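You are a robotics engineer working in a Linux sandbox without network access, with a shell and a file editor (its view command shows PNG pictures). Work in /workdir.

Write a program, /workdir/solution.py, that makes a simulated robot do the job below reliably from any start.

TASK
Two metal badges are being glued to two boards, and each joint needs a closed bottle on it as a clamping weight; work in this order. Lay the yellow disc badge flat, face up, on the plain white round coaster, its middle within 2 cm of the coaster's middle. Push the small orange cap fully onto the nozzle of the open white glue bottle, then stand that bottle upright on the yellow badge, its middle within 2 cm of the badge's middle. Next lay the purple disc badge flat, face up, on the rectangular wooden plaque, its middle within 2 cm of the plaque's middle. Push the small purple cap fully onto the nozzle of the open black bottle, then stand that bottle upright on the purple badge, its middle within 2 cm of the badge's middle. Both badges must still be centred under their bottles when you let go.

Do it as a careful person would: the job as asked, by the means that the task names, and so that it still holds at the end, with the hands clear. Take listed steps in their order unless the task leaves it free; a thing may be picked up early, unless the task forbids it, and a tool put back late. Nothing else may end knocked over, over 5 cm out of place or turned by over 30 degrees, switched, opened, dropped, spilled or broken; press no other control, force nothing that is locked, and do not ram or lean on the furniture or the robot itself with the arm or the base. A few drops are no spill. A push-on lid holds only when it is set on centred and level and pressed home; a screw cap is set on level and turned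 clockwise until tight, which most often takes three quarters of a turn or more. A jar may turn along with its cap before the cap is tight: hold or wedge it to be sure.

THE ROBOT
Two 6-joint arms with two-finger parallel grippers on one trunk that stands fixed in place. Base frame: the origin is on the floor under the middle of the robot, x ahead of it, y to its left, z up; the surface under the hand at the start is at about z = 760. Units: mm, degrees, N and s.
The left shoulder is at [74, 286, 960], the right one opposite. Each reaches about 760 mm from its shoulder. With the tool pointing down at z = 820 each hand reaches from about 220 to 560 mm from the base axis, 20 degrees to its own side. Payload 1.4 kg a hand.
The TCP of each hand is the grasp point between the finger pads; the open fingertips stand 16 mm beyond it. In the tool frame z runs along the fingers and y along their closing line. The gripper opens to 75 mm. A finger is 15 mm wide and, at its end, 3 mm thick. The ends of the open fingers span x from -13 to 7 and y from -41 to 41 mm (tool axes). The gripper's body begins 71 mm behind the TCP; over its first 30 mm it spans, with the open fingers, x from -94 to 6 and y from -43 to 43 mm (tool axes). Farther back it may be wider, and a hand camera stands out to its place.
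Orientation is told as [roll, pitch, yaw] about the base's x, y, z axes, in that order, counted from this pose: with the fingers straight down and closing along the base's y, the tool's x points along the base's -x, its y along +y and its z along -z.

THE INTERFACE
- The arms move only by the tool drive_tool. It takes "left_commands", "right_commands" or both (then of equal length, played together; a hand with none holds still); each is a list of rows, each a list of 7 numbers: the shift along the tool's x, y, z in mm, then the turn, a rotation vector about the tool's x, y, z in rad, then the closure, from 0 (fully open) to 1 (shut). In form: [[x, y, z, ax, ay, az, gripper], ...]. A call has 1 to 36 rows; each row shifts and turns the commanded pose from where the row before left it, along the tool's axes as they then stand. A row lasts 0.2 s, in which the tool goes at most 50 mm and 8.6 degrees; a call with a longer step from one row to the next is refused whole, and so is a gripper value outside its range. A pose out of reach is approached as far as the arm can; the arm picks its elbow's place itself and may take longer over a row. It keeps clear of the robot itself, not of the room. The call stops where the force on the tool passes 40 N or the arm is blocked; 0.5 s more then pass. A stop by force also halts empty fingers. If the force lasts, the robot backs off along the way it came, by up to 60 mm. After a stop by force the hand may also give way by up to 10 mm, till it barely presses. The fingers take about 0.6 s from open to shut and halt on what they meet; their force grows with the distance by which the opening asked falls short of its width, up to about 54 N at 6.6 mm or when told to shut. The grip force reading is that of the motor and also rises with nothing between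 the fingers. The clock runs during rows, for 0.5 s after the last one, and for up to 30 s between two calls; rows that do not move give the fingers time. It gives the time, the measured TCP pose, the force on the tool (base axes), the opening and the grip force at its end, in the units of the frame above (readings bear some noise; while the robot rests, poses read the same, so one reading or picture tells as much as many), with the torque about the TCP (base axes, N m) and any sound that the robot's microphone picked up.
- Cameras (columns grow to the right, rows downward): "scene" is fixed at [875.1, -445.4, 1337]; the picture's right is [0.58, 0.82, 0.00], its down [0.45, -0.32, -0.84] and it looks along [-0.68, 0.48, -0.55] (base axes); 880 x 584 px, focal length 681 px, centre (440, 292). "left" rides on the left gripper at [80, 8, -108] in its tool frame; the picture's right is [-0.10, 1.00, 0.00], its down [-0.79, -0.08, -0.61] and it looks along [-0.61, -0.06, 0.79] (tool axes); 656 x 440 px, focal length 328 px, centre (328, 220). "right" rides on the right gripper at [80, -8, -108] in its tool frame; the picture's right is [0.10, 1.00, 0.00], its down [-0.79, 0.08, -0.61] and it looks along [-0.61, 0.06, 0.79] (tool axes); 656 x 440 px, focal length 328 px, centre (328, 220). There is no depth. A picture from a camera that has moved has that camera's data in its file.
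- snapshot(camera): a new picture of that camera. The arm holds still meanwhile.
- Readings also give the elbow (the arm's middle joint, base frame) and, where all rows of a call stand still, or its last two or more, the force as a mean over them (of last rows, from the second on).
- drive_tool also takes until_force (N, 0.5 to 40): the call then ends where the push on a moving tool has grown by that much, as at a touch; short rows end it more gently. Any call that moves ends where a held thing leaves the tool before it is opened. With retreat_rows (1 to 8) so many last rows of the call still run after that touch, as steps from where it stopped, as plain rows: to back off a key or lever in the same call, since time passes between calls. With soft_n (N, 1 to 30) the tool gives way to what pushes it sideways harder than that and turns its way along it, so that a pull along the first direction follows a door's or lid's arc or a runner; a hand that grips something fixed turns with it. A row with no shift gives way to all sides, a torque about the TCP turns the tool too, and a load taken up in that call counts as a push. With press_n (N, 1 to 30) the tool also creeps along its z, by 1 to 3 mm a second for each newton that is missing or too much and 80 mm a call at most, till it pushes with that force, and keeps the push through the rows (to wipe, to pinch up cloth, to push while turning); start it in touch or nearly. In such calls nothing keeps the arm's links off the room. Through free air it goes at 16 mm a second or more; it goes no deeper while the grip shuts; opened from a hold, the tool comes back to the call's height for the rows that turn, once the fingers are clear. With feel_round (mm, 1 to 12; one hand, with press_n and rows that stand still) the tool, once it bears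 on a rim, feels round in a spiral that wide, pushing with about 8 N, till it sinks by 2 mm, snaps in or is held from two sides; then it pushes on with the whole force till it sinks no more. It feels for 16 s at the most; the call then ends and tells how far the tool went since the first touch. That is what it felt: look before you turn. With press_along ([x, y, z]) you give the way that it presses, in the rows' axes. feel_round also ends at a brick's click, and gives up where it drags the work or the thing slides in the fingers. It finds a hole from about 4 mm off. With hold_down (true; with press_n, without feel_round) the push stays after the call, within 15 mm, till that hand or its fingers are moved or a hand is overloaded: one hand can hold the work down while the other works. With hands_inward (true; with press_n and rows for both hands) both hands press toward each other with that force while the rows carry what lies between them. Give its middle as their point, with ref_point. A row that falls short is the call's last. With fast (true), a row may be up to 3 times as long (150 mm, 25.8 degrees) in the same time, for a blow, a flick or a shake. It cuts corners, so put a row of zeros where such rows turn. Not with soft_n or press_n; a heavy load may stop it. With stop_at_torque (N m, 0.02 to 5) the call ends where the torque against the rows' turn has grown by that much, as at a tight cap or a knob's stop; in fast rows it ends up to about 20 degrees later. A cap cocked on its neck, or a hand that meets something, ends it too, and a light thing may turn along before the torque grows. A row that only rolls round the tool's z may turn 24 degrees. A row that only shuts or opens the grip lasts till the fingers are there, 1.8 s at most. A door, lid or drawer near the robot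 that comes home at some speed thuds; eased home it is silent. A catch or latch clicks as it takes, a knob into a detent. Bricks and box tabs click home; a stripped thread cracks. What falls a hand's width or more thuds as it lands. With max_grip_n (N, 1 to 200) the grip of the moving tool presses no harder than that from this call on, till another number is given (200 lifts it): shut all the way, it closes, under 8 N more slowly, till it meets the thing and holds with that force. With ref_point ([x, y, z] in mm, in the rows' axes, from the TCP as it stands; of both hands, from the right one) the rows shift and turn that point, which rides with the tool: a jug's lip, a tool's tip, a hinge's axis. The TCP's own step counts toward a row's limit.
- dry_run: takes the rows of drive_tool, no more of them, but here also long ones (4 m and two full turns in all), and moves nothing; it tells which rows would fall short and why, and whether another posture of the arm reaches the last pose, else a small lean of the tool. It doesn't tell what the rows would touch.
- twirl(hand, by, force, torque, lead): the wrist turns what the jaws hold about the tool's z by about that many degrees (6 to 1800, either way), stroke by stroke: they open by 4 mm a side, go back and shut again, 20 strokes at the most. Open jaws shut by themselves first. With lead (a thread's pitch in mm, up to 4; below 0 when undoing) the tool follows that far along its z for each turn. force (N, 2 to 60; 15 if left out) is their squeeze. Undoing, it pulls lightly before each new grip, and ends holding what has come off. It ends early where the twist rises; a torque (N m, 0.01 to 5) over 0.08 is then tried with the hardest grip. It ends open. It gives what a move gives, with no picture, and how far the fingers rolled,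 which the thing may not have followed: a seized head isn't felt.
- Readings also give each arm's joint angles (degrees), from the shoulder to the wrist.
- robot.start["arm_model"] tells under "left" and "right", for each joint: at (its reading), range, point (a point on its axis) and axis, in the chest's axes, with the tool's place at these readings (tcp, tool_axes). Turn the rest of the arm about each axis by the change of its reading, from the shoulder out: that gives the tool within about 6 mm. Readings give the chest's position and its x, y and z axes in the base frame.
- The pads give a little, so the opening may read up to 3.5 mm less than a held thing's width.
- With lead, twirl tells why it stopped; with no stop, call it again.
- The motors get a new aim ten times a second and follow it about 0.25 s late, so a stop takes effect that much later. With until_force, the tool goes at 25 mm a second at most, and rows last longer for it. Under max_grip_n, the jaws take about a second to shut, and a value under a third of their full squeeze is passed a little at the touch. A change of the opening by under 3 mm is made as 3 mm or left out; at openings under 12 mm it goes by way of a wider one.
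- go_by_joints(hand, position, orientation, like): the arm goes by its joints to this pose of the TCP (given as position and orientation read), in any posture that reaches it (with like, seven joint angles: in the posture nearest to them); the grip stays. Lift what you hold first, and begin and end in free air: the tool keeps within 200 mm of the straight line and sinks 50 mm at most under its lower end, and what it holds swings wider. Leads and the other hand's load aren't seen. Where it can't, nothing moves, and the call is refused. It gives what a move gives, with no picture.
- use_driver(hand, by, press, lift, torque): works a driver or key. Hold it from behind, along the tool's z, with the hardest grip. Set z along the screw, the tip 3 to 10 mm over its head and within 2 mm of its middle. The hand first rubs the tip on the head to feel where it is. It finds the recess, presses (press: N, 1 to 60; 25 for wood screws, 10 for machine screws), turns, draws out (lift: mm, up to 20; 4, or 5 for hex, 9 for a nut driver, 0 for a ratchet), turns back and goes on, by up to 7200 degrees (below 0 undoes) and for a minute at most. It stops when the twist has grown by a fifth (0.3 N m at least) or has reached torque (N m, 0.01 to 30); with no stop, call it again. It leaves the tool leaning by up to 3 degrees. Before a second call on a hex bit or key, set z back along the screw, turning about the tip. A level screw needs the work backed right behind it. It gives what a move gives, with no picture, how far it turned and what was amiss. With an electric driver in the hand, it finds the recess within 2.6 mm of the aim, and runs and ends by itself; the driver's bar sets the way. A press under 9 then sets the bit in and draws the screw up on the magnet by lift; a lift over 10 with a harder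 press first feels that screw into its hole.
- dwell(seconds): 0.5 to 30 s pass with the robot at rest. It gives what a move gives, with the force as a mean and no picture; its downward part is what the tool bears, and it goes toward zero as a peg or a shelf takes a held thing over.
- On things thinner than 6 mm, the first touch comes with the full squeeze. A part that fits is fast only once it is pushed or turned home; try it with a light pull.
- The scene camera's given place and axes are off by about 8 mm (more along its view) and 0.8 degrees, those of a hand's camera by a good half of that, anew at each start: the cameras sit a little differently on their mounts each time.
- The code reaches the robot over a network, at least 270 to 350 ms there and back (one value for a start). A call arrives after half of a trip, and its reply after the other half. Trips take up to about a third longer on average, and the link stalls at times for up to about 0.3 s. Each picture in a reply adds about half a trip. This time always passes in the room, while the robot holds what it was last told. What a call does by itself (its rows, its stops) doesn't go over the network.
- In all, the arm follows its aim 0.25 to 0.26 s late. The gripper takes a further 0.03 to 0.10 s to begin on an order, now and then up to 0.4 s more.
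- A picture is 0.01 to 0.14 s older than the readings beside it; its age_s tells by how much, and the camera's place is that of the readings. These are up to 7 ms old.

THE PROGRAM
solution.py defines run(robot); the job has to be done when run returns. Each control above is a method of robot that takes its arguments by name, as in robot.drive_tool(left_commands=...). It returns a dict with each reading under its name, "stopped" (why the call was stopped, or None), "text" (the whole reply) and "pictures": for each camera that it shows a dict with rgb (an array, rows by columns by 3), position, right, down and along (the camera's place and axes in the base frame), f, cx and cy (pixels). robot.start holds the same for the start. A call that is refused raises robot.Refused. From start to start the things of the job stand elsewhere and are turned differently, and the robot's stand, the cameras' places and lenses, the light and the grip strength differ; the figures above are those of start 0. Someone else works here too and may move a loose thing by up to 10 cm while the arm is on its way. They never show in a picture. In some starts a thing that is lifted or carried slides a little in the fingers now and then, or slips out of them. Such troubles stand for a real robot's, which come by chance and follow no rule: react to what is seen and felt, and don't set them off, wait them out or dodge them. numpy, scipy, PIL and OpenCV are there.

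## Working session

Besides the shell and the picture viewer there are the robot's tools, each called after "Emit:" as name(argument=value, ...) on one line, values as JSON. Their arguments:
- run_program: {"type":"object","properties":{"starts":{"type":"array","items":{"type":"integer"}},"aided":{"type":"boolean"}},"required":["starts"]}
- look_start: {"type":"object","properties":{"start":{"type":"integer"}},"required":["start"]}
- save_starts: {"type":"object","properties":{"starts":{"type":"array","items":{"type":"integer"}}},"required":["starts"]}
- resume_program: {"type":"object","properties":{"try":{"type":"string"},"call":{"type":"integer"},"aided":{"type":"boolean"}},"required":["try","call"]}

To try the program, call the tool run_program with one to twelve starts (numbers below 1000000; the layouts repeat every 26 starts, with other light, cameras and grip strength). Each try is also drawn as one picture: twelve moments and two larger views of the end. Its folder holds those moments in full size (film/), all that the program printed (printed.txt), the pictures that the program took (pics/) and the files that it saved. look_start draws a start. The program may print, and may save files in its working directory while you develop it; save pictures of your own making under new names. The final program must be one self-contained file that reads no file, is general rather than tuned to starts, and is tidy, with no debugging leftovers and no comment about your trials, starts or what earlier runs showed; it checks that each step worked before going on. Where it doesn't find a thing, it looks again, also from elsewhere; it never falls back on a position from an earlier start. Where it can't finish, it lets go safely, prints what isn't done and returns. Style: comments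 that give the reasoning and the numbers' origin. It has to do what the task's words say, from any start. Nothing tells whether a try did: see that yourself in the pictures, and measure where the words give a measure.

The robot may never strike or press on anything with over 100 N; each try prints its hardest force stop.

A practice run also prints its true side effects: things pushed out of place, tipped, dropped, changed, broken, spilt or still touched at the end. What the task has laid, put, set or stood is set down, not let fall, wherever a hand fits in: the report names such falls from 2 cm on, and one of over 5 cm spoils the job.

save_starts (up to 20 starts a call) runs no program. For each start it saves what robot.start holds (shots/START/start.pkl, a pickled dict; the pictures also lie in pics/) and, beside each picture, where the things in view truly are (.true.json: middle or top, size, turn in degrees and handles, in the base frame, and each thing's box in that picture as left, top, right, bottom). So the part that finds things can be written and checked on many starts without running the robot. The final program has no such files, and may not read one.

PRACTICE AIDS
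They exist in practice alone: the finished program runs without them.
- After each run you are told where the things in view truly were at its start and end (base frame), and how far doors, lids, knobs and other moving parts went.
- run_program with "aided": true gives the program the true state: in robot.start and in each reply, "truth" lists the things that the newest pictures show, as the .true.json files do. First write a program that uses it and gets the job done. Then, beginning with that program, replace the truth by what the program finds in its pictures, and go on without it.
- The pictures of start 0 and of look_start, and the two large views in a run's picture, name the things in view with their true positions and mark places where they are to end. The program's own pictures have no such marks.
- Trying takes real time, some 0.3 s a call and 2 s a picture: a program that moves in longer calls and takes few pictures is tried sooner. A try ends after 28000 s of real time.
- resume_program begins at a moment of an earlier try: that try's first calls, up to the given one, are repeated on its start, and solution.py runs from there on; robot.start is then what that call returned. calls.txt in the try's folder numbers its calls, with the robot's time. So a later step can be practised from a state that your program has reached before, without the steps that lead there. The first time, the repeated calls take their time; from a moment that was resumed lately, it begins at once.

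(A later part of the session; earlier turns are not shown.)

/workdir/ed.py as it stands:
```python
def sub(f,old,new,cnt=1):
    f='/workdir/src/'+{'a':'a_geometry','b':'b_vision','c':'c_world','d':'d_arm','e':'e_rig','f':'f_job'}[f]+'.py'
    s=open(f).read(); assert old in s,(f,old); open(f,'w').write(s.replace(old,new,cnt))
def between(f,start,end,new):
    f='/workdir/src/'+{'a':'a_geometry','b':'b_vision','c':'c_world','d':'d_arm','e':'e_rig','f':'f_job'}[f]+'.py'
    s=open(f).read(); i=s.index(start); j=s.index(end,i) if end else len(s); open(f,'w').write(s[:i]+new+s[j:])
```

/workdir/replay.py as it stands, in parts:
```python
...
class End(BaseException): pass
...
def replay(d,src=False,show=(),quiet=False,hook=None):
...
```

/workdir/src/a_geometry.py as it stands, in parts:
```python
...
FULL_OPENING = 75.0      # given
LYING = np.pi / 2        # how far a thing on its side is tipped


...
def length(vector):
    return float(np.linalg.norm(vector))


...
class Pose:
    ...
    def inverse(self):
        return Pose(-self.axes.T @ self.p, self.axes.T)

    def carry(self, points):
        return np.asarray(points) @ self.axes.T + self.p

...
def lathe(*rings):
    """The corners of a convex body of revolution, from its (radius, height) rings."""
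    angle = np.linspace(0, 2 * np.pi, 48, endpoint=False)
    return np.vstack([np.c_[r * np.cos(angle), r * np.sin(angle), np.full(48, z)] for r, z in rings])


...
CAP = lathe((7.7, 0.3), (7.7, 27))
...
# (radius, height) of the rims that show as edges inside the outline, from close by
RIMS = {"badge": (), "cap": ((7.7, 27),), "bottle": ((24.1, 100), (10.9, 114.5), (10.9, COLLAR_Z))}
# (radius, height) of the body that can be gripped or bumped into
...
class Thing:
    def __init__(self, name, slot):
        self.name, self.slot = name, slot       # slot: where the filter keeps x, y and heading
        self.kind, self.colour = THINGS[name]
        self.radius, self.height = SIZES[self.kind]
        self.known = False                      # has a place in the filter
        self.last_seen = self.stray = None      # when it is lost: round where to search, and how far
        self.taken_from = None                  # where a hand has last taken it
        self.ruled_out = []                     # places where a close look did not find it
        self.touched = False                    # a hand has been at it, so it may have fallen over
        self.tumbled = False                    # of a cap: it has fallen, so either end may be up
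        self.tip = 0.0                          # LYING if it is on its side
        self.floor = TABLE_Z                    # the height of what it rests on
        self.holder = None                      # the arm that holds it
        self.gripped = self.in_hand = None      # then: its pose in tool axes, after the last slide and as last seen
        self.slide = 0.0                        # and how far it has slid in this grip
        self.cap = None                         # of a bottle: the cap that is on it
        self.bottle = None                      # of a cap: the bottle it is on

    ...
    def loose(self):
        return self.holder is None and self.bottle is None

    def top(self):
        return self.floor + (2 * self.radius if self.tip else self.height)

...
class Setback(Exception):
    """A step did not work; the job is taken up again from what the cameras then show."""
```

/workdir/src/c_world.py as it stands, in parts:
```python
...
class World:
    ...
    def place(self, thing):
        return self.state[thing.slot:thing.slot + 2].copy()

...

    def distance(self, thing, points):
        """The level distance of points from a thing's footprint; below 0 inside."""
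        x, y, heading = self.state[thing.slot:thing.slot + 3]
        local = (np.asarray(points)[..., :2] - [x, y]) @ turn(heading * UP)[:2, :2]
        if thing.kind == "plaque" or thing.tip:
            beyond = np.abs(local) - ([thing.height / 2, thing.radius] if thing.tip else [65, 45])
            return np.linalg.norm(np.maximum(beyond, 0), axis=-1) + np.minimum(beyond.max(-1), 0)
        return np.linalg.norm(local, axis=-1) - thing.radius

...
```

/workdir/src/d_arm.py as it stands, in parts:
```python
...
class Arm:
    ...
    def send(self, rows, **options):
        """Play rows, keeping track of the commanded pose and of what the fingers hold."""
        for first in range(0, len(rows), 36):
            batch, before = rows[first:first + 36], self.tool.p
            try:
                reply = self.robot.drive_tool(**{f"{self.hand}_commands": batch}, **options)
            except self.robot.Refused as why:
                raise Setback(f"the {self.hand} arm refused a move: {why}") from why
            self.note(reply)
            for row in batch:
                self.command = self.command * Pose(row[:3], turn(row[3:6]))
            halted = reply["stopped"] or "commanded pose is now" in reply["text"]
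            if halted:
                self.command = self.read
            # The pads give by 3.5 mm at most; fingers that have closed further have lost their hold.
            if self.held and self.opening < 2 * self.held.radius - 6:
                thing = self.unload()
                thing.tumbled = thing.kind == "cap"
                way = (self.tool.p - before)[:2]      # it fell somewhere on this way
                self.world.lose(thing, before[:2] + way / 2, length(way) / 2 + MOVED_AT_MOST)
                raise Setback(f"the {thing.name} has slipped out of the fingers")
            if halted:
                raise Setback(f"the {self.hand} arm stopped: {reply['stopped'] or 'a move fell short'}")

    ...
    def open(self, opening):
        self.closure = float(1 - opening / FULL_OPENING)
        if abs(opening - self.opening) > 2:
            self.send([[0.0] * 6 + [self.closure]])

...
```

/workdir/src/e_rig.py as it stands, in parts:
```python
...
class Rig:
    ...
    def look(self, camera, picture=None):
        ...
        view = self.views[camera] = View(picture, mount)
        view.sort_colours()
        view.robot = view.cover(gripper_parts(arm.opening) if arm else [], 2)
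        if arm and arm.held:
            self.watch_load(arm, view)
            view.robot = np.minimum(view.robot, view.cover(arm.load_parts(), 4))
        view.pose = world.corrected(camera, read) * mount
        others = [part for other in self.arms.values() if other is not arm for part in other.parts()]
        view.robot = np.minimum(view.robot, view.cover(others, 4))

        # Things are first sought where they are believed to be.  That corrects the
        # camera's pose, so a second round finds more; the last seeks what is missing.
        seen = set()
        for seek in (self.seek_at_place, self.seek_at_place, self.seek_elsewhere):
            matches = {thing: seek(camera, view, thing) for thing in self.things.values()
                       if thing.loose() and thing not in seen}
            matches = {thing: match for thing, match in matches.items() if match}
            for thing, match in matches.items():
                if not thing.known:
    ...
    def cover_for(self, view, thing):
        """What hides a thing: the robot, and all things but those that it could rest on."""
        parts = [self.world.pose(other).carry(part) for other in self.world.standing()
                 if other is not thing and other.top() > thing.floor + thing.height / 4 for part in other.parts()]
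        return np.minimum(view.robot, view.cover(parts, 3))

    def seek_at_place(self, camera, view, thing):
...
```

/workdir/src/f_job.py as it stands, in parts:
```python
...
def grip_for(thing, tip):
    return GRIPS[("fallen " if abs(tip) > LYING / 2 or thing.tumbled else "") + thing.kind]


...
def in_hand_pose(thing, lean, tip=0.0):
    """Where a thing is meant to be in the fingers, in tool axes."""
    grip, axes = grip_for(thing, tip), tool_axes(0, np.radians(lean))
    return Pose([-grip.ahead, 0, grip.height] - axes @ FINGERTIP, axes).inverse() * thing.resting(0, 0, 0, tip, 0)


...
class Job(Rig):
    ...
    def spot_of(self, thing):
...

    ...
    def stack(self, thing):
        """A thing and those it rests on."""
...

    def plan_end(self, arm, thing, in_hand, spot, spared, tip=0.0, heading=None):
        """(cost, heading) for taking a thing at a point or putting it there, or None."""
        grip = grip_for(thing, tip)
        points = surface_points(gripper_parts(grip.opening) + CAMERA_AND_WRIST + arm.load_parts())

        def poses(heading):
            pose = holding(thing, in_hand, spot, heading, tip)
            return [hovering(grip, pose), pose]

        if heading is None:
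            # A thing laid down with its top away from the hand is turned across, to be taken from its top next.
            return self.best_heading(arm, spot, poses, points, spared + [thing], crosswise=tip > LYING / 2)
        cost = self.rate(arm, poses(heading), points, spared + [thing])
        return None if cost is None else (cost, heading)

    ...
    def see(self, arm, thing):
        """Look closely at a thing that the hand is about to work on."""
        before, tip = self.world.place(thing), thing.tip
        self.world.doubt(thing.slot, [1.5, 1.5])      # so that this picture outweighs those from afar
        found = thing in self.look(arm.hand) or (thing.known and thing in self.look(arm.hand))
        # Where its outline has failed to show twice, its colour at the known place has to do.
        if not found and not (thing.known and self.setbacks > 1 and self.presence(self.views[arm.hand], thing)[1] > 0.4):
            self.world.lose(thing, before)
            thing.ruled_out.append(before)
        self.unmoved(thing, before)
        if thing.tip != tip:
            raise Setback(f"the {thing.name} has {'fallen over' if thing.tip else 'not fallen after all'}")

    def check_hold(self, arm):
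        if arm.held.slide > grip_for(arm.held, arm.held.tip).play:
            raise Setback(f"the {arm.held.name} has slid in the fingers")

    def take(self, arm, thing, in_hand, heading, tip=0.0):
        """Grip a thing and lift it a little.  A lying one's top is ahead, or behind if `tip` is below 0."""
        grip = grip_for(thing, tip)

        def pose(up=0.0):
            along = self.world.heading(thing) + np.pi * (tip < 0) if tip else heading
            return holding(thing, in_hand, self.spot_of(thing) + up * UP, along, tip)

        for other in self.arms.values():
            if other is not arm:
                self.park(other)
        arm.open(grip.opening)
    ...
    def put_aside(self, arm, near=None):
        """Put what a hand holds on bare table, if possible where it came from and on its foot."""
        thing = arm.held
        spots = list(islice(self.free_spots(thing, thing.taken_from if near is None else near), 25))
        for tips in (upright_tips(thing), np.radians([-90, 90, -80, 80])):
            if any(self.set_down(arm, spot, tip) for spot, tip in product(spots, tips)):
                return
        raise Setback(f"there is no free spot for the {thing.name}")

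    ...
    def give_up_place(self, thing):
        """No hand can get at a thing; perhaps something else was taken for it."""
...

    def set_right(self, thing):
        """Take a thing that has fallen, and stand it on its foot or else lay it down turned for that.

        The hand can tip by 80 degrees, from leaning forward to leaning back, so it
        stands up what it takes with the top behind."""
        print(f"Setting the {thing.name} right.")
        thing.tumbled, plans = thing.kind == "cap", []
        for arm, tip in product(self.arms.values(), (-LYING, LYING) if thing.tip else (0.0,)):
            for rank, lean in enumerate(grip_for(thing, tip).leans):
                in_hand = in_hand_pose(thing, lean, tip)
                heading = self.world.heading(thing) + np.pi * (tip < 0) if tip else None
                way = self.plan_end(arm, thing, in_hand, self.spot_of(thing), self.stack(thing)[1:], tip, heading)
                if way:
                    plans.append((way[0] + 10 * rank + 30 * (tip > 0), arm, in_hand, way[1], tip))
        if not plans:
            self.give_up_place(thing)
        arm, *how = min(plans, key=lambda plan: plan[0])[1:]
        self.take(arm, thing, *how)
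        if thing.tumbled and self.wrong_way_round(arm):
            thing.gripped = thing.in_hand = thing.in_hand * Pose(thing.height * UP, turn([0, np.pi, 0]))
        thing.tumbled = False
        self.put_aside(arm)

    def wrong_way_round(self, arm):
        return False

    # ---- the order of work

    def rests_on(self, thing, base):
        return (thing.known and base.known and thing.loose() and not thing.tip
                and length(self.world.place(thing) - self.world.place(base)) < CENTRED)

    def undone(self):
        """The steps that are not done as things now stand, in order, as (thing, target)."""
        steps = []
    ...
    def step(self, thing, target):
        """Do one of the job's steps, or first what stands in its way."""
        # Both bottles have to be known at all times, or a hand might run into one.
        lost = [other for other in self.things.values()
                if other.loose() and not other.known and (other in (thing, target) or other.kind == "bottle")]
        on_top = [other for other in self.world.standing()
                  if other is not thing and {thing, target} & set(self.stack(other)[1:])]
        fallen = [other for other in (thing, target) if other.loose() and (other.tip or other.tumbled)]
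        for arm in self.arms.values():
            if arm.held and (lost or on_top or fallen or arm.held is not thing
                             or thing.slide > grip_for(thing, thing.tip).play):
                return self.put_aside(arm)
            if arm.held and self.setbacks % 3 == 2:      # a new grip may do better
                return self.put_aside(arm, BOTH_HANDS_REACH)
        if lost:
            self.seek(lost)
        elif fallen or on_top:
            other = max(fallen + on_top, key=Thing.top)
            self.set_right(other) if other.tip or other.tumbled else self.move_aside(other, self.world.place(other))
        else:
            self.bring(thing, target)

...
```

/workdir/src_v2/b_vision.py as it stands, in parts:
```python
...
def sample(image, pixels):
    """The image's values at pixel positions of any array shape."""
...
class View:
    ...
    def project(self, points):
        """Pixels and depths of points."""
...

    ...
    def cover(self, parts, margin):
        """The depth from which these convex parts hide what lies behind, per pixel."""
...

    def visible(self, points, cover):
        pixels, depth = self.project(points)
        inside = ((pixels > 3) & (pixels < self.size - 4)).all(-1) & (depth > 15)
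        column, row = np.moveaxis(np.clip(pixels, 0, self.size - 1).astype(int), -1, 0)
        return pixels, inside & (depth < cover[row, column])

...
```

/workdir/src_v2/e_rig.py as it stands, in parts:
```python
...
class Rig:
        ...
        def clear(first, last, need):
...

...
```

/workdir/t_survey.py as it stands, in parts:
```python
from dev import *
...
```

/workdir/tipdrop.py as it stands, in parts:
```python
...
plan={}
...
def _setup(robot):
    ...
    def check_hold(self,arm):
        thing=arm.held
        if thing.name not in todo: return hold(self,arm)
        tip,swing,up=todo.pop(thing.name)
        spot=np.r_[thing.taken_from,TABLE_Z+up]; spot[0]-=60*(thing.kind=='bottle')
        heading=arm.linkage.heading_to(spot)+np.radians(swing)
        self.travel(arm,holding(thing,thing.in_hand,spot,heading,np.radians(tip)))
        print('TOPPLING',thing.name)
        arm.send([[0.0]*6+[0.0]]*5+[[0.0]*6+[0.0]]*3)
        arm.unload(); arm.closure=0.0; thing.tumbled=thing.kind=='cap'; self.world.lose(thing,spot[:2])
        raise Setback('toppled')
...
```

```bash
cd /workdir && cat > t_hollow.py <<'E'
from replay import *
import io,contextlib
out=[]
def run1(d,stop):
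    def hook(ns,rig,F,camera,seen,rec):
        globals().update({k:ns[k] for k in ('lathe','sample','UP','length')})
        v=rig.views[camera]
        for t in seen:
            if t.kind=='cap' and camera!='scene':
                pose=rig.world.pose(t); s=pose.inverse().carry(v.pose.p)
                if length(s)>200: continue
                end=27 if s[2]>13 else 0; facing=abs(s[2]-end)/length(s-[0,0,end])
                def light(*radii): return np.log(sample(v.smooth,v.project(pose.carry(lathe(*[(r,end) for r in radii])))[0]).mean(1)+6)
                inner,rim=light(1.5,3,4.5),light(6.8)
                out.append((d[5:],F.i,t.name,round(length(s)),round(facing,2),F.truth[t.name].get('tilt'),round(float(np.median(rim)-np.percentile(inner,25)),2)))
        if F.i>=stop: raise End('')
    with contextlib.redirect_stdout(io.StringIO()): replay(d,False,quiet=True,hook=hook)
for d in sorted(glob.glob('runs/014*'))[::2]: run1(d,104)
print('closed: n',len(out),'max',sorted(out,key=lambda o:-o[-1])[:5],'facing',min(o[4] for o in out)); out.clear()
run1('runs/016_start14',130); run1('runs/016_start16',190)
for o in out:
    if o[5]: print(o)
E
python3 t_hollow.py
```

```text
closed: n 52 max [('014_start20', 23, 'purple cap', 162, np.float64(0.61), 0, 0.48), ('014_start20', 33, 'orange cap', 158, np.float64(0.61), 0, 0.13), ('014_start18', 17, 'purple cap', 159, np.float64(0.62), 0, 0.12), ('014_start18', 26, 'orange cap', 155, np.float64(0.62), 0, 0.1), ('014_start16', 25, 'orange cap', 156, np.float64(0.6), 0, 0.09)] facing 0.43
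('016_start14', 40, 'orange cap', 193, np.float64(0.88), 90, 0.74)
('016_start14', 42, 'orange cap', 153, np.float64(0.95), 90, 0.91)
('016_start14', 85, 'orange cap', 196, np.float64(0.76), 180, 1.4)
('016_start14', 87, 'orange cap', 152, np.float64(0.62), 180, 0.84)
('016_start14', 126, 'orange cap', 197, np.float64(0.72), 180, 1.21)
('016_start14', 128, 'orange cap', 199, np.float64(0.76), 180, 1.17)
('016_start14', 130, 'orange cap', 151, np.float64(0.59), 180, 0.86)
('016_start16', 111, 'purple cap', 197, np.float64(0.9), 90, 1.05)
('016_start16', 113, 'purple cap', 159, np.float64(0.95), 90, 1.0)
('016_start16', 136, 'purple cap', 157, np.float64(0.65), 180, 0.62)
('016_start16', 165, 'purple cap', 200, np.float64(0.72), 180, 0.8)
('016_start16', 169, 'purple cap', 158, np.float64(0.65), 180, 0.72)
```

```bash
cd /workdir && python3 - <<'E'
from ed import *
sub('a','''LYING = np.pi / 2        # how far a thing on its side is tipped
''','''LYING, UPSIDE_DOWN = np.pi / 2, np.pi      # how far a thing that has fallen is tipped
''')
sub('a','''        self.tumbled = False                    # of a cap: it has fallen, so either end may be up
        self.tip = 0.0                          # LYING if it is on its side
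''','''        self.tip = 0.0                          # or LYING, or UPSIDE_DOWN
''')
sub('a','(2 * self.radius if self.tip else self.height)','(2 * self.radius if self.tip == LYING else self.height)')
sub('a','"cap": ((7.7, 27),)','"cap": ((7.7, 0.3), (7.7, 27))')
sub('c','''        if thing.kind == "plaque" or thing.tip:
            beyond''','''        if thing.kind == "plaque" or thing.tip == LYING:
            beyond''')
sub('c','''                    if thing.kind == "plaque" or thing.tip:''','''                    if thing.kind == "plaque" or thing.tip == LYING:''')
sub('d','''                thing.tumbled = thing.kind == "cap"
''','')
sub('f','abs(tip) > LYING / 2 or thing.tumbled else','abs(tip) > LYING / 2 else')
sub('f','''            raise Setback(f"the {thing.name} has {'fallen over' if thing.tip else 'not fallen after all'}")
''','''            raise Setback(f"the {thing.name} has {'fallen over' if thing.tip else 'not fallen after all'}")
        if found and thing.kind == "cap" and wrong_way_round(self.views[arm.hand], self.world.pose(thing)):
            self.world.reverse(thing)
            raise Setback(f"the {thing.name} is the other way round")
''')
sub('f','np.pi * (tip < 0) if tip else heading\n','np.pi * (tip < 0) if heading is None else heading\n')
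sub('f','''"""Grip a thing and lift it a little.  A lying one's top is ahead, or behind if `tip` is below 0."""''','''"""Grip a thing and lift it a little.

        A lying one sets the heading itself; its top is ahead, or behind if `tip` is below 0."""''')
between('f','        thing.tumbled, plans = thing.kind','    # ---- the order of work','''        plans, lying = [], thing.tip == LYING
        for arm, tip in product(self.arms.values(), (-LYING, LYING) if lying else (thing.tip,)):
            for rank, lean in enumerate(grip_for(thing, tip).leans):
                in_hand = in_hand_pose(thing, lean, tip)
                heading = self.world.heading(thing) + np.pi * (tip < 0) if lying else None
                way = self.plan_end(arm, thing, in_hand, self.spot_of(thing), self.stack(thing)[1:], tip, heading)
                if way:
                    plans.append((way[0] + 10 * rank + 30 * (tip > 0), arm, in_hand, None if lying else way[1], tip))
        if not plans:
            self.give_up_place(thing)
        arm, *how = min(plans, key=lambda plan: plan[0])[1:]
        self.take(arm, thing, *how)
        self.put_aside(arm)

''')
sub('f','other.loose() and (other.tip or other.tumbled)]','other.loose() and other.tip]')
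sub('f','self.set_right(other) if other.tip or other.tumbled else','self.set_right(other) if other.tip else')
sub('f','np.radians([-90, 90, -80, 80])','np.radians([-90, 90, -100, 100, -80, 80])')
sub('f','crosswise=tip > LYING / 2)','crosswise=np.sin(tip) > 0.5)')
sub('c','''    def distance(self, thing, points):''','''    def reverse(self, thing):
        """Swap a thing's two ends."""
        if thing.tip == LYING:
            self.state[thing.slot + 2] += np.pi
        else:
            thing.tip = UPSIDE_DOWN - thing.tip

    def distance(self, thing, points):''')
s=open('src/b_vision.py').read()
s+='''

def wrong_way_round(view, pose):
    """Whether a cap shows its mouth where this pose has its closed top, or the other way round."""
    sight = pose.inverse().carry(view.pose.p)
    top_shows = sight[2] > CAP[:, 2].mean()
    end = CAP[:, 2].max() * top_shows
    pixels, seen = view.visible(pose.carry(lathe(*[(radius, end) for radius in (1.5, 3, 4.5, 6.8)])), view.robot)
    if not seen.all() or abs(sight[2] - end) < 0.4 * length(sight):
        return False
    light = np.log(sample(view.smooth, pixels).mean(1) + 6).reshape(4, -1)
    # Measured against the rim, a closed top is darker by under 0.15 and a mouth by over 0.6.
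    return top_shows == (np.median(light[3]) - np.percentile(light[:3], 25) > 0.38)
'''
open('src/b_vision.py','w').write(s)
sub('b','''    def visible(self, points, cover):''','''    def grazing(self):
        """A cover for the lines of sight that fall by less than 18 degrees."""
        across, down, along = self.pose.axes[2]
        x, y = ((np.arange(size) - centre) / self.focal for size, centre in zip(self.size, self.centre))
        fall = -(across * x + down * y[:, None] + along) / np.sqrt(1 + x ** 2 + y[:, None] ** 2)
        return np.where(fall < np.sin(np.radians(18)), 0, np.inf).astype(np.float32)

    def visible(self, points, cover):''')
sub('e','''        view.robot = np.minimum(view.robot, view.cover(others, 4))
''','''        view.robot = np.minimum(view.robot, view.cover(others, 4))
        view.too_flat = view.grazing()
''')
sub('e','''        return np.minimum(view.robot, view.cover(parts, 3))
''','''        cover = np.minimum(view.robot, view.cover(parts, 3))
        # Seen edge on, a flat thing's outline says little about its place.
        return np.minimum(cover, view.too_flat) if thing.height < thing.radius else cover
''')
s=open('tipdrop.py').read().replace("thing.tumbled=thing.kind=='cap'; ",""); open('tipdrop.py','w').write(s)
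E
grep -n "tumbled" src/*.py; python3 tipdrop.py 14:orange_cap:-45:0:50 15:orange_cap:45:95:50 16:purple_cap:-45:40:50 17:purple_cap:45:-95:50 18:white_bottle:-35:0:25 19:black_bottle:-35:0:25; python3 t_survey.py 0 1 2 29 38
```

```text
{(294, 159): {'orange cap': (-45.0, 0.0, 50.0)}, (302, 139): {'orange cap': (45.0, 95.0, 50.0)}, (293, 161): {'purple cap': (-45.0, 40.0, 50.0)}, (271, 450): {'purple cap': (45.0, -95.0, 50.0)}, (297, 153): {'white bottle': (-35.0, 0.0, 25.0)}, (251, 472): {'black bottle': (-35.0, 0.0, 25.0)}}
0 True [8, 7, 7] off [-1.6  2.2] unknown [] {} 1.3s
1 True [8, 3, 4] off [-0.2 -2.2] unknown [] {} 1.0s
2 True [7, 7, 7] off [-3.8  2.6] unknown [] {'plaque': [19.0, -19.0]} 1.2s
29 True [7, 7, 7] off [-5.2  3.8] unknown ['black bottle'] {} 1.0s
38 True [7, 3, 4] off [4.1 4. ] unknown ['white bottle'] {} 1.1s
```

Emit:
run_program(starts=[14,15,16,17,18,19], aided=true)

```text
start 14: the program ran to its end; ended at 310 s after 180 calls; force stops 0; side effects: none; picture: runs/017_start14/film.png
truly, at the start (base frame, mm): badge blank middle [410.0, 220.0, 763.0], turned -90.0 degrees; blank coaster middle [500.0, 180.0, 762.0], turned -90.0 degrees; glue bottle middle [500.0, 300.0, 832.0], turned -90.0 degrees; badge blank middle [400.0, -70.0, 763.0], turned -90.0 degrees; wooden plaque middle [500.0, -20.0, 767.0], turned -90.0 degrees; resin bottle middle [500.0, -160.0, 832.0], turned -90.0 degrees; resin bottle cap middle [400.0, 120.0, 773.0], turned -90.0 degrees; glue bottle cap middle [400.0, 40.0, 773.0], turned -90.0 degrees
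truly, at the end (base frame, mm): badge blank middle [501.0, 180.0, 767.0], turned -80.0 degrees; blank coaster middle [500.0, 180.0, 762.0], turned -90.0 degrees; glue bottle middle [501.0, 179.0, 842.0], turned -105.0 degrees; wooden plaque middle [500.0, -20.0, 767.0], turned -90.0 degrees; resin bottle middle [500.0, -20.0, 852.0], turned -75.0 degrees; glue bottle cap middle [501.0, 179.0, 905.0], turned -161.0 degrees; order card middle [620.0, 410.0, 760.0], turned -86.0 degrees; resin bottle cap middle [500.0, -20.0, 916.0], turned -108.0 degrees
truly, parts that move: flamingo pencil pouch zip slider slides from 0 (shut) to 209 (open) mm: 0 at the start, 0 to 0 on the way, 0 at the end; flamingo pencil pouch flap turns from 0 (shut) to 40 (open) degrees: -0 at the start, -0 to -0 on the way, -0 at the end; mailer lid turns from 0 (shut) to 115 (open) degrees: 105 at the start, 105 to 105 on the way, 105 at the end
Bringing the yellow badge to the coaster.
Bringing the orange cap to the white bottle.
TOPPLING orange cap
Setback: toppled.
Setting the orange cap right.
Bringing the orange cap to the white bottle.
Bringing the white bottle to the yellow badge.
Bringing the purple badge to the plaque.
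Bringing the purple cap to the black bottle.
Bringing the black bottle to the purple badge.
Done: both badges are centred on their boards, each under its closed bottle.

start 15: the program ran to its end; ended at 301 s after 171 calls; force stops 0; side effects: none; picture: runs/017_start15/film.png
truly, at the start (base frame, mm): badge blank middle [410.0, 170.0, 763.0], turned -90.0 degrees; blank coaster middle [500.0, 130.0, 762.0], turned -90.0 degrees; glue bottle middle [500.0, 250.0, 832.0], turned -90.0 degrees; badge blank middle [400.0, -120.0, 763.0], turned -90.0 degrees; wooden plaque middle [500.0, -70.0, 767.0], turned -90.0 degrees; resin bottle middle [500.0, -210.0, 832.0], turned -90.0 degrees; resin bottle cap middle [400.0, 70.0, 773.0], turned -90.0 degrees; glue bottle cap middle [400.0, -10.0, 773.0], turned -90.0 degrees
truly, at the end (base frame, mm): badge blank middle [502.0, 130.0, 767.0], turned -121.0 degrees; blank coaster middle [500.0, 130.0, 762.0], turned -90.0 degrees; glue bottle middle [502.0, 130.0, 842.0], turned -105.0 degrees; badge blank middle [500.0, -71.0, 777.0], turned -91.0 degrees; wooden plaque middle [500.0, -70.0, 767.0], turned -90.0 degrees; resin bottle middle [501.0, -71.0, 852.0], turned -74.0 degrees; glue bottle cap middle [502.0, 130.0, 905.0], turned 71.0 degrees; resin bottle cap middle [501.0, -70.0, 916.0], turned -98.0 degrees; order card middle [620.0, 360.0, 760.0], turned -86.0 degrees
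truly, parts that move: flamingo pencil pouch zip slider slides from 0 (shut) to 209 (open) mm: 0 at the start, 0 to 0 on the way, 0 at the end; flamingo pencil pouch flap turns from 0 (shut) to 40 (open) degrees: -0 at the start, -0 to -0 on the way, -0 at the end; mailer lid turns from 0 (shut) to 115 (open) degrees: 105 at the start, 105 to 105 on the way, 105 at the end
Bringing the yellow badge to the coaster.
Setback: the yellow badge has been moved.
Bringing the yellow badge to the coaster.
Bringing the orange cap to the white bottle.
TOPPLING orange cap
Setback: toppled.
Bringing the orange cap to the white bottle.
Bringing the white bottle to the yellow badge.
Bringing the purple badge to the plaque.
Bringing the purple cap to the black bottle.
Bringing the black bottle to the purple badge.
Done: both badges are centred on their boards, each under its closed bottle.

start 16: the program ran to its end; ended at 299 s after 177 calls; force stops 0; side effects: none; picture: runs/017_start16/film.png
truly, at the start (base frame, mm): badge blank middle [410.0, 220.0, 763.0], turned -90.0 degrees; blank coaster middle [500.0, 180.0, 762.0], turned -90.0 degrees; glue bottle middle [500.0, 300.0, 832.0], turned -90.0 degrees; badge blank middle [400.0, -70.0, 763.0], turned -90.0 degrees; wooden plaque middle [500.0, -20.0, 767.0], turned -90.0 degrees; resin bottle middle [500.0, -160.0, 832.0], turned -90.0 degrees; resin bottle cap middle [400.0, 120.0, 773.0], turned -90.0 degrees; glue bottle cap middle [400.0, 40.0, 773.0], turned -90.0 degrees
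truly, at the end (base frame, mm): blank coaster middle [500.0, 180.0, 762.0], turned -90.0 degrees; glue bottle middle [501.0, 179.0, 842.0], turned -106.0 degrees; badge blank middle [502.0, -20.0, 777.0], turned -92.0 degrees; wooden plaque middle [500.0, -20.0, 767.0], turned -90.0 degrees; resin bottle middle [501.0, -19.0, 852.0], turned -75.0 degrees; glue bottle cap middle [501.0, 179.0, 905.0], turned -68.0 degrees; resin bottle cap middle [501.0, -19.0, 916.0], turned -81.0 degrees
truly, parts that move: flamingo pencil pouch zip slider slides from 0 (shut) to 209 (open) mm: 0 at the start, 0 to 0 on the way, 0 at the end; flamingo pencil pouch flap turns from 0 (shut) to 40 (open) degrees: -0 at the start, -0 to -0 on the way, -0 at the end; mailer lid turns from 0 (shut) to 115 (open) degrees: 105 at the start, 105 to 105 on the way, 105 at the end
Bringing the yellow badge to the coaster.
Bringing the orange cap to the white bottle.
Bringing the white bottle to the yellow badge.
Bringing the purple badge to the plaque.
Bringing the purple cap to the black bottle.
TOPPLING purple cap
Setback: toppled.
Setting the purple cap right.
Bringing the purple cap to the black bottle.
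Bringing the black bottle to the purple badge.
Done: both badges are centred on their boards, each under its closed bottle.

start 17: the program ran to its end; ended at 534 s after 214 calls; force stops 0; side effects: resin/cap tipped; resin/cap is still touched; picture: runs/017_start17/film.png
truly, at the start (base frame, mm): badge blank middle [410.0, 120.0, 763.0], turned -90.0 degrees; blank coaster middle [500.0, 80.0, 762.0], turned -90.0 degrees; glue bottle middle [500.0, 200.0, 832.0], turned -90.0 degrees; badge blank middle [400.0, -170.0, 763.0], turned -90.0 degrees; wooden plaque middle [500.0, -120.0, 767.0], turned -90.0 degrees; resin bottle middle [500.0, -260.0, 832.0], turned -90.0 degrees; glue bottle cap middle [400.0, -60.0, 773.0], turned -90.0 degrees; resin bottle cap middle [400.0, 20.0, 773.0], turned -90.0 degrees; mailer box middle [500.0, 580.0, 790.0], turned -90.0 degrees; mailer lid middle [608.0, 580.0, 913.0], turned to 105.0 degrees (shut 0.0, open 115.0)
truly, at the end (base frame, mm): badge blank middle [500.0, 81.0, 767.0], turned -90.0 degrees; blank coaster middle [500.0, 80.0, 762.0], turned -90.0 degrees; glue bottle middle [501.0, 80.0, 842.0], turned -104.0 degrees; badge blank middle [501.0, -119.0, 777.0], turned -88.0 degrees; wooden plaque middle [500.0, -120.0, 767.0], turned -90.0 degrees; resin bottle middle [500.0, -260.0, 832.0], turned -90.0 degrees; resin bottle cap middle [458.0, -18.0, 801.0], turned -61.0 degrees; glue bottle cap middle [501.0, 80.0, 905.0], turned -71.0 degrees; toy brick box middle [709.0, -52.0, 775.0], turned -170.0 degrees; square highlighter middle [731.0, -100.0, 767.0], turned 87.0 degrees; square highlighter middle [740.0, -112.0, 767.0], turned 88.0 degrees; flamingo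 pencil pouch zip slider middle [746.0, -131.0, 785.0], slid to 0.0 (shut 0.0, open 209.0); flamingo pencil pouch flap middle [690.0, -228.0, 773.0], turned to -0.0 degrees (shut 0.0, open 40.0); flamingo pencil pouch middle [685.0, -231.0, 770.0], turned -90.0 degrees; small eraser middle [771.0, -11.0, 765.0], turned -17.0 degrees; highlighter cap middle [776.0, -102.0, 769.0], turned 87.0 degrees
truly, parts that move: mailer lid turns from 0 (shut) to 115 (open) degrees: 105 at the start, 105 to 105 on the way, 105 at the end; flamingo pencil pouch zip slider slides from 0 (shut) to 209 (open) mm: 0 at the start, 0 to 0 on the way, 0 at the end; flamingo pencil pouch flap turns from 0 (shut) to 40 (open) degrees: -0 at the start, -0 to -0 on the way, -0 at the end
Bringing the yellow badge to the coaster.
Setback: the yellow badge has been moved.
Bringing the yellow badge to the coaster.
Bringing the orange cap to the white bottle.
Bringing the white bottle to the yellow badge.
Bringing the purple badge to the plaque.
Bringing the purple cap to the black bottle.
TOPPLING purple cap
Setback: toppled.
Setting the purple cap right.
Setting the purple cap right.
Setback: there is no free spot for the purple cap.
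Setback: there is no free spot for the purple cap.
Bringing the purple cap to the black bottle.
Setback: there is no free spot for the purple cap.
Bringing the purple cap to the black bottle.
Setback: there is no free spot for the purple cap.
Setback: there is no free spot for the purple cap.
Bringing the purple cap to the black bottle.
Setback: there is no free spot for the purple cap.
Bringing the purple cap to the black bottle.
Setback: there is no free spot for the purple cap.
Setback: there is no free spot for the purple cap.
Bringing the purple cap to the black bottle.
Setback: there is no free spot for the purple cap.
Bringing the purple cap to the black bottle.
Setback: there is no free spot for the purple cap.
Setback: there is no free spot for the purple cap.
Bringing the purple cap to the black bottle.
Setback: there is no free spot for the purple cap.
Bringing the purple cap to the black bottle.
Setback: there is no free spot for the purple cap.
Setback: there is no free spot for the purple cap.
Bringing the purple cap to the black bottle.
Setback: there is no free spot for the purple cap.
Bringing the purple cap to the black bottle.
Setback: there is no free spot for the purple cap.
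Setback: there is no free spot for the purple cap.
Bringing the purple cap to the black bottle.
Setback: there is no free spot for the purple cap.
Bringing the purple cap to the black bottle.
Setback: there is no free spot for the purple cap.
Setback: there is no free spot for the purple cap.
Bringing the purple cap to the black bottle.
Setback: there is no free spot for the purple cap.
Bringing the purple cap to the black bottle.
Setback: there is no free spot for the purple cap.
Setback: there is no free spot for the purple cap.
Setback: there is no free spot for the purple cap.
Setback: there is no free spot for the purple cap.
Not done: the purple cap is not on the black bottle.
Not done: the black bottle is not on the purple badge.

start 18: the program ran to its end; ended at 288 s after 224 calls; force stops 0; side effects: glue tipped; glue was dropped, not set down; picture: runs/017_start18/film.png
truly, at the start (base frame, mm): badge blank middle [360.0, 170.0, 763.0], turned -90.0 degrees; blank coaster middle [450.0, 130.0, 762.0], turned -90.0 degrees; glue bottle middle [450.0, 250.0, 832.0], turned -90.0 degrees; badge blank middle [350.0, -120.0, 763.0], turned -90.0 degrees; wooden plaque middle [450.0, -70.0, 767.0], turned -90.0 degrees; resin bottle middle [450.0, -210.0, 832.0], turned -90.0 degrees; resin bottle cap middle [350.0, 70.0, 773.0], turned -90.0 degrees; glue bottle cap middle [350.0, -10.0, 773.0], turned -90.0 degrees; order card middle [570.0, 360.0, 760.0], turned -86.0 degrees
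truly, at the end (base frame, mm): badge blank middle [449.0, 131.0, 767.0], turned -90.0 degrees; blank coaster middle [450.0, 130.0, 762.0], turned -90.0 degrees; glue bottle middle [338.0, 263.0, 784.0], turned -98.0 degrees; badge blank middle [350.0, -120.0, 763.0], turned -90.0 degrees; wooden plaque middle [473.0, -15.0, 767.0], turned -90.0 degrees; resin bottle middle [450.0, -210.0, 832.0], turned -90.0 degrees; glue bottle cap middle [275.0, 273.0, 784.0], turned -98.0 degrees; mailer lid middle [558.0, 630.0, 913.0], turned to 105.0 degrees (shut 0.0, open 115.0); mailer box middle [450.0, 630.0, 790.0], turned -90.0 degrees; order card middle [570.0, 360.0, 760.0], turned -86.0 degrees
truly, parts that move: flamingo pencil pouch zip slider slides from 0 (shut) to 209 (open) mm: 0 at the start, 0 to 0 on the way, 0 at the end; flamingo pencil pouch flap turns from 0 (shut) to 40 (open) degrees: -0 at the start, -0 to -0 on the way, -0 at the end; mailer lid turns from 0 (shut) to 115 (open) degrees: 105 at the start, 105 to 105 on the way, 105 at the end
Bringing the yellow badge to the coaster.
Bringing the orange cap to the white bottle.
Bringing the white bottle to the yellow badge.
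TOPPLING white bottle
Setback: toppled.
Setting the white bottle right.
Setback: something holds the left hand up.
Setting the white bottle right.
Setback: something holds the left hand up.
Setting the white bottle right.
Setback: something holds the left hand up.
Setting the white bottle right.
Setback: something holds the left hand up.
Setting the white bottle right.
Setback: something holds the left hand up.
Setting the white bottle right.
Setback: something holds the left hand up.
Setting the white bottle right.
Setback: something holds the left hand up.
Setting the white bottle right.
Setback: something holds the left hand up.
Setting the white bottle right.
Setback: something holds the left hand up.
Setting the white bottle right.
Setback: something holds the left hand up.
Setting the white bottle right.
Setback: something holds the left hand up.
Setting the white bottle right.
Setback: something holds the left hand up.
Setting the white bottle right.
Setback: something holds the left hand up.
Setting the white bottle right.
Setback: something holds the left hand up.
Setting the white bottle right.
Setback: something holds the left hand up.
Setting the white bottle right.
Setback: something holds the left hand up.
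Setting the white bottle right.
Setback: something holds the left hand up.
Setting the white bottle right.
Setback: something holds the left hand up.
Setting the white bottle right.
Setback: something holds the left hand up.
Setting the white bottle right.
Setback: something holds the left hand up.
Setting the white bottle right.
Setback: something holds the left hand up.
Setting the white bottle right.
Setback: something holds the left hand up.
Setting the white bottle right.
Setback: something holds the left hand up.
Setting the white bottle right.
Setback: something holds the left hand up.
Setting the white bottle right.
Setback: something holds the left hand up.
Setting the white bottle right.
Setback: something holds the left hand up.
Setting the white bottle right.
Setback: something holds the left hand up.
Setback: something holds the left hand up.
Not done: the white bottle is not on the yellow badge.
Not done: the purple badge is not on the plaque.
Not done: the purple cap is not on the black bottle.
Not done: the black bottle is not on the purple badge.

start 19: the program ran to its end; ended at 364 s after 247 calls; force stops 0; side effects: resin tipped; resin was dropped, not set down; picture: runs/017_start19/film.png
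truly, at the start (base frame, mm): badge blank middle [410.0, 170.0, 763.0], turned -90.0 degrees; blank coaster middle [500.0, 130.0, 762.0], turned -90.0 degrees; glue bottle middle [500.0, 250.0, 832.0], turned -90.0 degrees; badge blank middle [400.0, -120.0, 763.0], turned -90.0 degrees; wooden plaque middle [500.0, -70.0, 767.0], turned -90.0 degrees; resin bottle middle [500.0, -210.0, 832.0], turned -90.0 degrees; glue bottle cap middle [400.0, -10.0, 773.0], turned -90.0 degrees; resin bottle cap middle [400.0, 70.0, 773.0], turned -90.0 degrees; mailer box middle [500.0, 630.0, 790.0], turned -90.0 degrees; mailer lid middle [608.0, 630.0, 913.0], turned to 105.0 degrees (shut 0.0, open 115.0)
truly, at the end (base frame, mm): badge blank middle [500.0, 130.0, 767.0], turned -90.0 degrees; blank coaster middle [500.0, 130.0, 762.0], turned -90.0 degrees; glue bottle middle [501.0, 128.0, 842.0], turned -105.0 degrees; badge blank middle [499.0, -70.0, 777.0], turned -91.0 degrees; wooden plaque middle [500.0, -70.0, 767.0], turned -90.0 degrees; resin bottle middle [382.0, -210.0, 784.0], turned -79.0 degrees; resin bottle cap middle [319.0, -223.0, 784.0], turned -79.0 degrees; glue bottle cap middle [501.0, 128.0, 905.0], turned -69.0 degrees; order card middle [620.0, 360.0, 760.0], turned -86.0 degrees
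truly, parts that move: mailer lid turns from 0 (shut) to 115 (open) degrees: 105 at the start, 105 to 105 on the way, 105 at the end; flamingo pencil pouch zip slider slides from 0 (shut) to 209 (open) mm: 0 at the start, 0 to 0 on the way, 0 at the end; flamingo pencil pouch flap turns from 0 (shut) to 40 (open) degrees: -0 at the start, -0 to -0 on the way, -0 at the end
Bringing the yellow badge to the coaster.
Bringing the orange cap to the white bottle.
Bringing the white bottle to the yellow badge.
Bringing the purple badge to the plaque.
Bringing the purple cap to the black bottle.
Bringing the black bottle to the purple badge.
TOPPLING black bottle
Setback: toppled.
Setting the black bottle right.
Setback: the black bottle is not where it was.
Setting the black bottle right.
Setback: the black bottle is not where it was.
Setting the black bottle right.
Setback: the black bottle is not where it was.
Setting the black bottle right.
Setback: the black bottle is not where it was.
Setting the black bottle right.
Setback: the black bottle is not where it was.
Setting the black bottle right.
Setback: the black bottle is not where it was.
Setting the black bottle right.
Setback: the black bottle is not where it was.
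Setting the black bottle right.
Setback: the black bottle is not where it was.
Setting the black bottle right.
Setback: the black bottle is not where it was.
Setting the black bottle right.
Setback: the black bottle is not where it was.
Setting the black bottle right.
Setback: the black bottle is not where it was.
Setting the black bottle right.
Setback: the black bottle is not where it was.
Setting the black bottle right.
Setback: the black bottle is not where it was.
Setting the black bottle right.
Setback: the black bottle is not where it was.
Setting the black bottle right.
Setback: the black bottle is not where it was.
Setting the black bottle right.
Setback: the black bottle is not where it was.
Setting the black bottle right.
Setback: the black bottle is not where it was.
Setting the black bottle right.
Setback: the black bottle is not where it was.
Setting the black bottle right.
Setback: the black bottle is not where it was.
Setting the black bottle right.
Setback: the black bottle is not where it was.
Setting the black bottle right.
Setback: the black bottle is not where it was.
Setting the black bottle right.
Setback: the black bottle is not where it was.
Not done: the black bottle is not on the purple badge.
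```

```bash
cd /workdir && python3 replay.py 17:18 | sed -n '/TOPPLING/,$p' | cut -c1-230 | sed -n 1,18p;  python3 replay.py 17:19 | sed -n '/TOPPLING/,$p' | cut -c1-230 | sed -n 1,14p
```

```text
TOPPLING white bottle
 59 l t96 n8  tcp [379.1 252.8 867. ] went [ 4.7 -0.9  6.6] F [-0.4  0.9  0.5] w 75.1 heard: thud
Setback: toppled.
 60 l t98 n5 recover/move tcp [380.9 254.1 910.5] miss [1.8 1.3 3.5] [-0.2 -0.9  0.1] F [ 0.4 -0.5 -2.5] w 75.1
 61 LOOK left recover err [-2.6 -0.7  1.5 -1.6 -1.1 -0.3]   UNKNOWN ['white bottle']
 62 LOOK scene recover err [-0.5  0.5 -1.3  0.5 -0.9  0.7] wbe[-1.   0.4] bbe[1.8 0.6] pcp[ 1.7 -0.1] ybe[ 1.4 -0.6] pbe[1.8 0.4] cr[ 1.7 -0.1] pe[ 0.9 -0.1] 
Setting the white bottle right.
 63 l t102 n7 set_right/take/travel/move tcp [304.5 268.6 850.8] miss [ 4.1 -0.2  2.7] [-0.  -0.5  0.2] F [-2.  -0.6  1.2] w 75.1
 64 LOOK left set_right/take/see err [ 1.1 -3.1  2.9 -1.9 -1.4  0.1] wbe[ 0.4 -0.3] pcp[ 2.8 -0.4] ybe[ 1.4 -0.3](0.78) cr[ 3.1 -0.7] 
 65 l t104 n5 set_right/take/settle/move tcp [301.8 266.  847.2] miss [ 0.  -1.9 -0.8] [ 0.4  0.4 -0.1] F [0.9 1.6 1.7] w 75.1
 66 l t106 n6 set_right/take/move tcp [309.  266.7 832.6] miss [-22.5   3.   44.5] [0.3 0.3 0.1] F [-3.2 -1.2  2. ] w 75.1 left hand out of reach, approached as far as the arm can: row 2 (row 2: the arm would meet the robot's body
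Setback: something holds the left hand up.
 67 l t108 n7 recover/move tcp [286.  270.3 914.1] miss [-23.    3.6  41.5] [0.1 0.4 0. ] F [-0.4  1.1 -2.2] w 75.1
 68 LOOK left recover err [ 2.6 -3.6  2.2 -1.9 -1.2  0.3] wbe[ 1.  -0.4] pcp[ 3.4 -0.5] ybe[ 1.7 -0.3] cr[ 3.4 -0.6] pe[ 2.1 -0.6] 
 69 LOOK scene recover err [ 0.7  0.1 -0.6  0.4 -0.9  0.7] wbe[ 0.7 -0.1] bbe[2.9 0.2] pcp[ 3.2 -0.5] ybe[ 2.6 -0.9] pbe[ 3.  -0.2] cr[ 3.2 -0.6] pe[ 2.2 -0.6] 
Setting the white bottle right.
 70 l t111 n3 set_right/take/travel/move tcp [286.2 269.6 916.8] miss [-15.9   1.5  68.8] [0.4 0.7 0.1] F [ 2.3 -0.6 -1.2] w 75.1 left hand out of reach, approached as far as the arm can: row 1 (row 1: the arm would meet the robot
Setback: something holds the left hand up.
TOPPLING black bottle
132 r t221 n8  tcp [ 427.1 -212.   870.4] went [5.  1.6 7.8] F [-0.2 -1.   0.9] w 75.0
Setback: toppled.
133 r t223 n5 recover/move tcp [ 428.4 -211.5  912.9] miss [1.3 0.5 2.5] [ 0.1 -0.7  0. ] F [ 0.4 -0.3 -2.7] w 75.0
134 LOOK right recover err [-0.4 -0.2  3.  -0.8 -1.1 -1.7]   UNKNOWN ['black bottle']
135 LOOK scene recover err [-0.2 -2.9  6.  -0.2 -0.4 -0.5] wbe[-0.6 -1.9] bbe[40.9  7.2](0.61) pbe[-0.3 -1.1] cr[ 0.  -2.1] pe[-1.  -1.8] 
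Setting the black bottle right.
136 r t227 n7 set_right/take/travel/move tcp [ 387.2 -210.   847.7] miss [ 0.5  0.3 -0.3] [-0.1 -0.2 -0.1] F [-3.2 -0.5  0.1] w 75.0
137 LOOK right set_right/take/see err [ 1.8 -0.2  4.8 -2.  -1.6 -0.7] wbe[-0.3 -1.5] pbe[-0.6 -1.6](0.84) pe[-0.1 -1.3]  UNKNOWN ['black bottle']
Setback: the black bottle is not where it was.
138 r t229 n5 recover/move tcp [ 389.1 -209.2  891.1] miss [1.1 0.5 0.5] [ 0.  -0.4 -0. ] F [ 0.4 -0.4 -1.9] w 75.0
139 LOOK right recover err [ 1.7 -0.2  3.5 -2.  -1.6 -0.8] wbe[-0.3 -1.8] pbe[-0.5 -1.6] cr[ 0.1 -1.8] pe[-0.3 -1.4]  UNKNOWN ['black bottle']
140 LOOK scene recover err [-0.2 -2.6  6.2 -0.2 -0.4 -0.5] wbe[-0.4 -1.9] bbe[40.9  7. ](0.62) pbe[-0.1 -1.1] cr[ 0.2 -2. ] pe[-0.7 -1.7] 
Setting the black bottle right.
```

```bash
cd /workdir && python3 - <<'E'
import pickle
L=pickle.load(open('runs/017_start18/log.pkl','rb'))
for i in (66,70): print([l for l in L[i][2]['text'].split('\n') if not l.startswith(('truth','right_','chest'))])
print(L[0][2]['arm_model']['left'])
E
python3 replay.py 17:19 -q 135 137 | tail -1
```

```text
['t: 105.7', 'left_position: [308.2, 269.6, 829.8]', 'left_orientation: [2.5, -38.0, -9.8]', 'left_wrist_force: [-3.2, -1.2, 2.0]', 'left_moment: [-0.01, 0.02, 0.05]', 'left_gripper_width: 75.1', 'left_gripper_force: 0.0', 'left_joint angles: [8.1, -15.7, 0.0, 161.2, -3.5, 91.5, -1.3]', 'left_elbow: [9.1, 306.9, 1213.9]', "left hand out of reach, approached as far as the arm can: row 2 (row 2: the arm would meet the robot's body; short by 18.0 mm and 0.0 degrees)", "left joints allow a turn about the tool's z of: [120.0, -120.0]"]
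['t: 110.6', 'left_position: [283.9, 273.1, 914.5]', 'left_orientation: [2.5, -37.8, -9.9]', 'left_wrist_force: [2.3, -0.6, -1.2]', 'left_moment: [-0.01, -0.03, 0.03]', 'left_gripper_width: 75.1', 'left_gripper_force: 0.0', 'left_joint angles: [8.2, -36.2, 0.0, 149.5, 28.9, 91.5, -1.4]', 'left_elbow: [-75.0, 319.0, 1173.0]', "left hand out of reach, approached as far as the arm can: row 1 (row 1: the arm would meet the robot's body; short by 29.0 mm and 1.0 degrees)", "left joints allow a turn about the tool's z of: [130.0, -130.0]"]
{'at': [27.75, 10.22, 0.0, 85.31, 84.36, 90.32, 27.5], 'range': [[-148.0, 173.0], [-88.0, 118.0], [0.0, 0.0], [2.0, 175.0], [-88.0, 88.0], [2.0, 178.0], [-118.0, 118.0]], 'point': [[60.0, 300.0, -40.9], [77.7, 290.7, 0.0], [77.7, 290.7, 0.0], [119.1, 268.9, 259.8], [340.1, 152.6, 295.9], [375.1, 134.2, 222.0], [340.3, 152.7, 186.6]], 'axis': [[0.0, 0.0, -1.0], [0.4657, 0.885, 0.0], [0.0, 0.0, 0.0], [0.4657, 0.885, 0.0], [0.4657, 0.885, 0.0], [0.885, -0.4657, 0.0019], [-0.0043, -0.0041, 1.0]], 'slides': [False, False, False, False, False, False, False], 'tcp': [296.9, 153.4, 55.5], 'tool_axes': [[-1.0, 0.0044, -0.0043], [0.0043, 1.0, 0.0041], [0.0043, 0.0041, -1.0]]}
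Not done: the black bottle is not on the purple badge.
```

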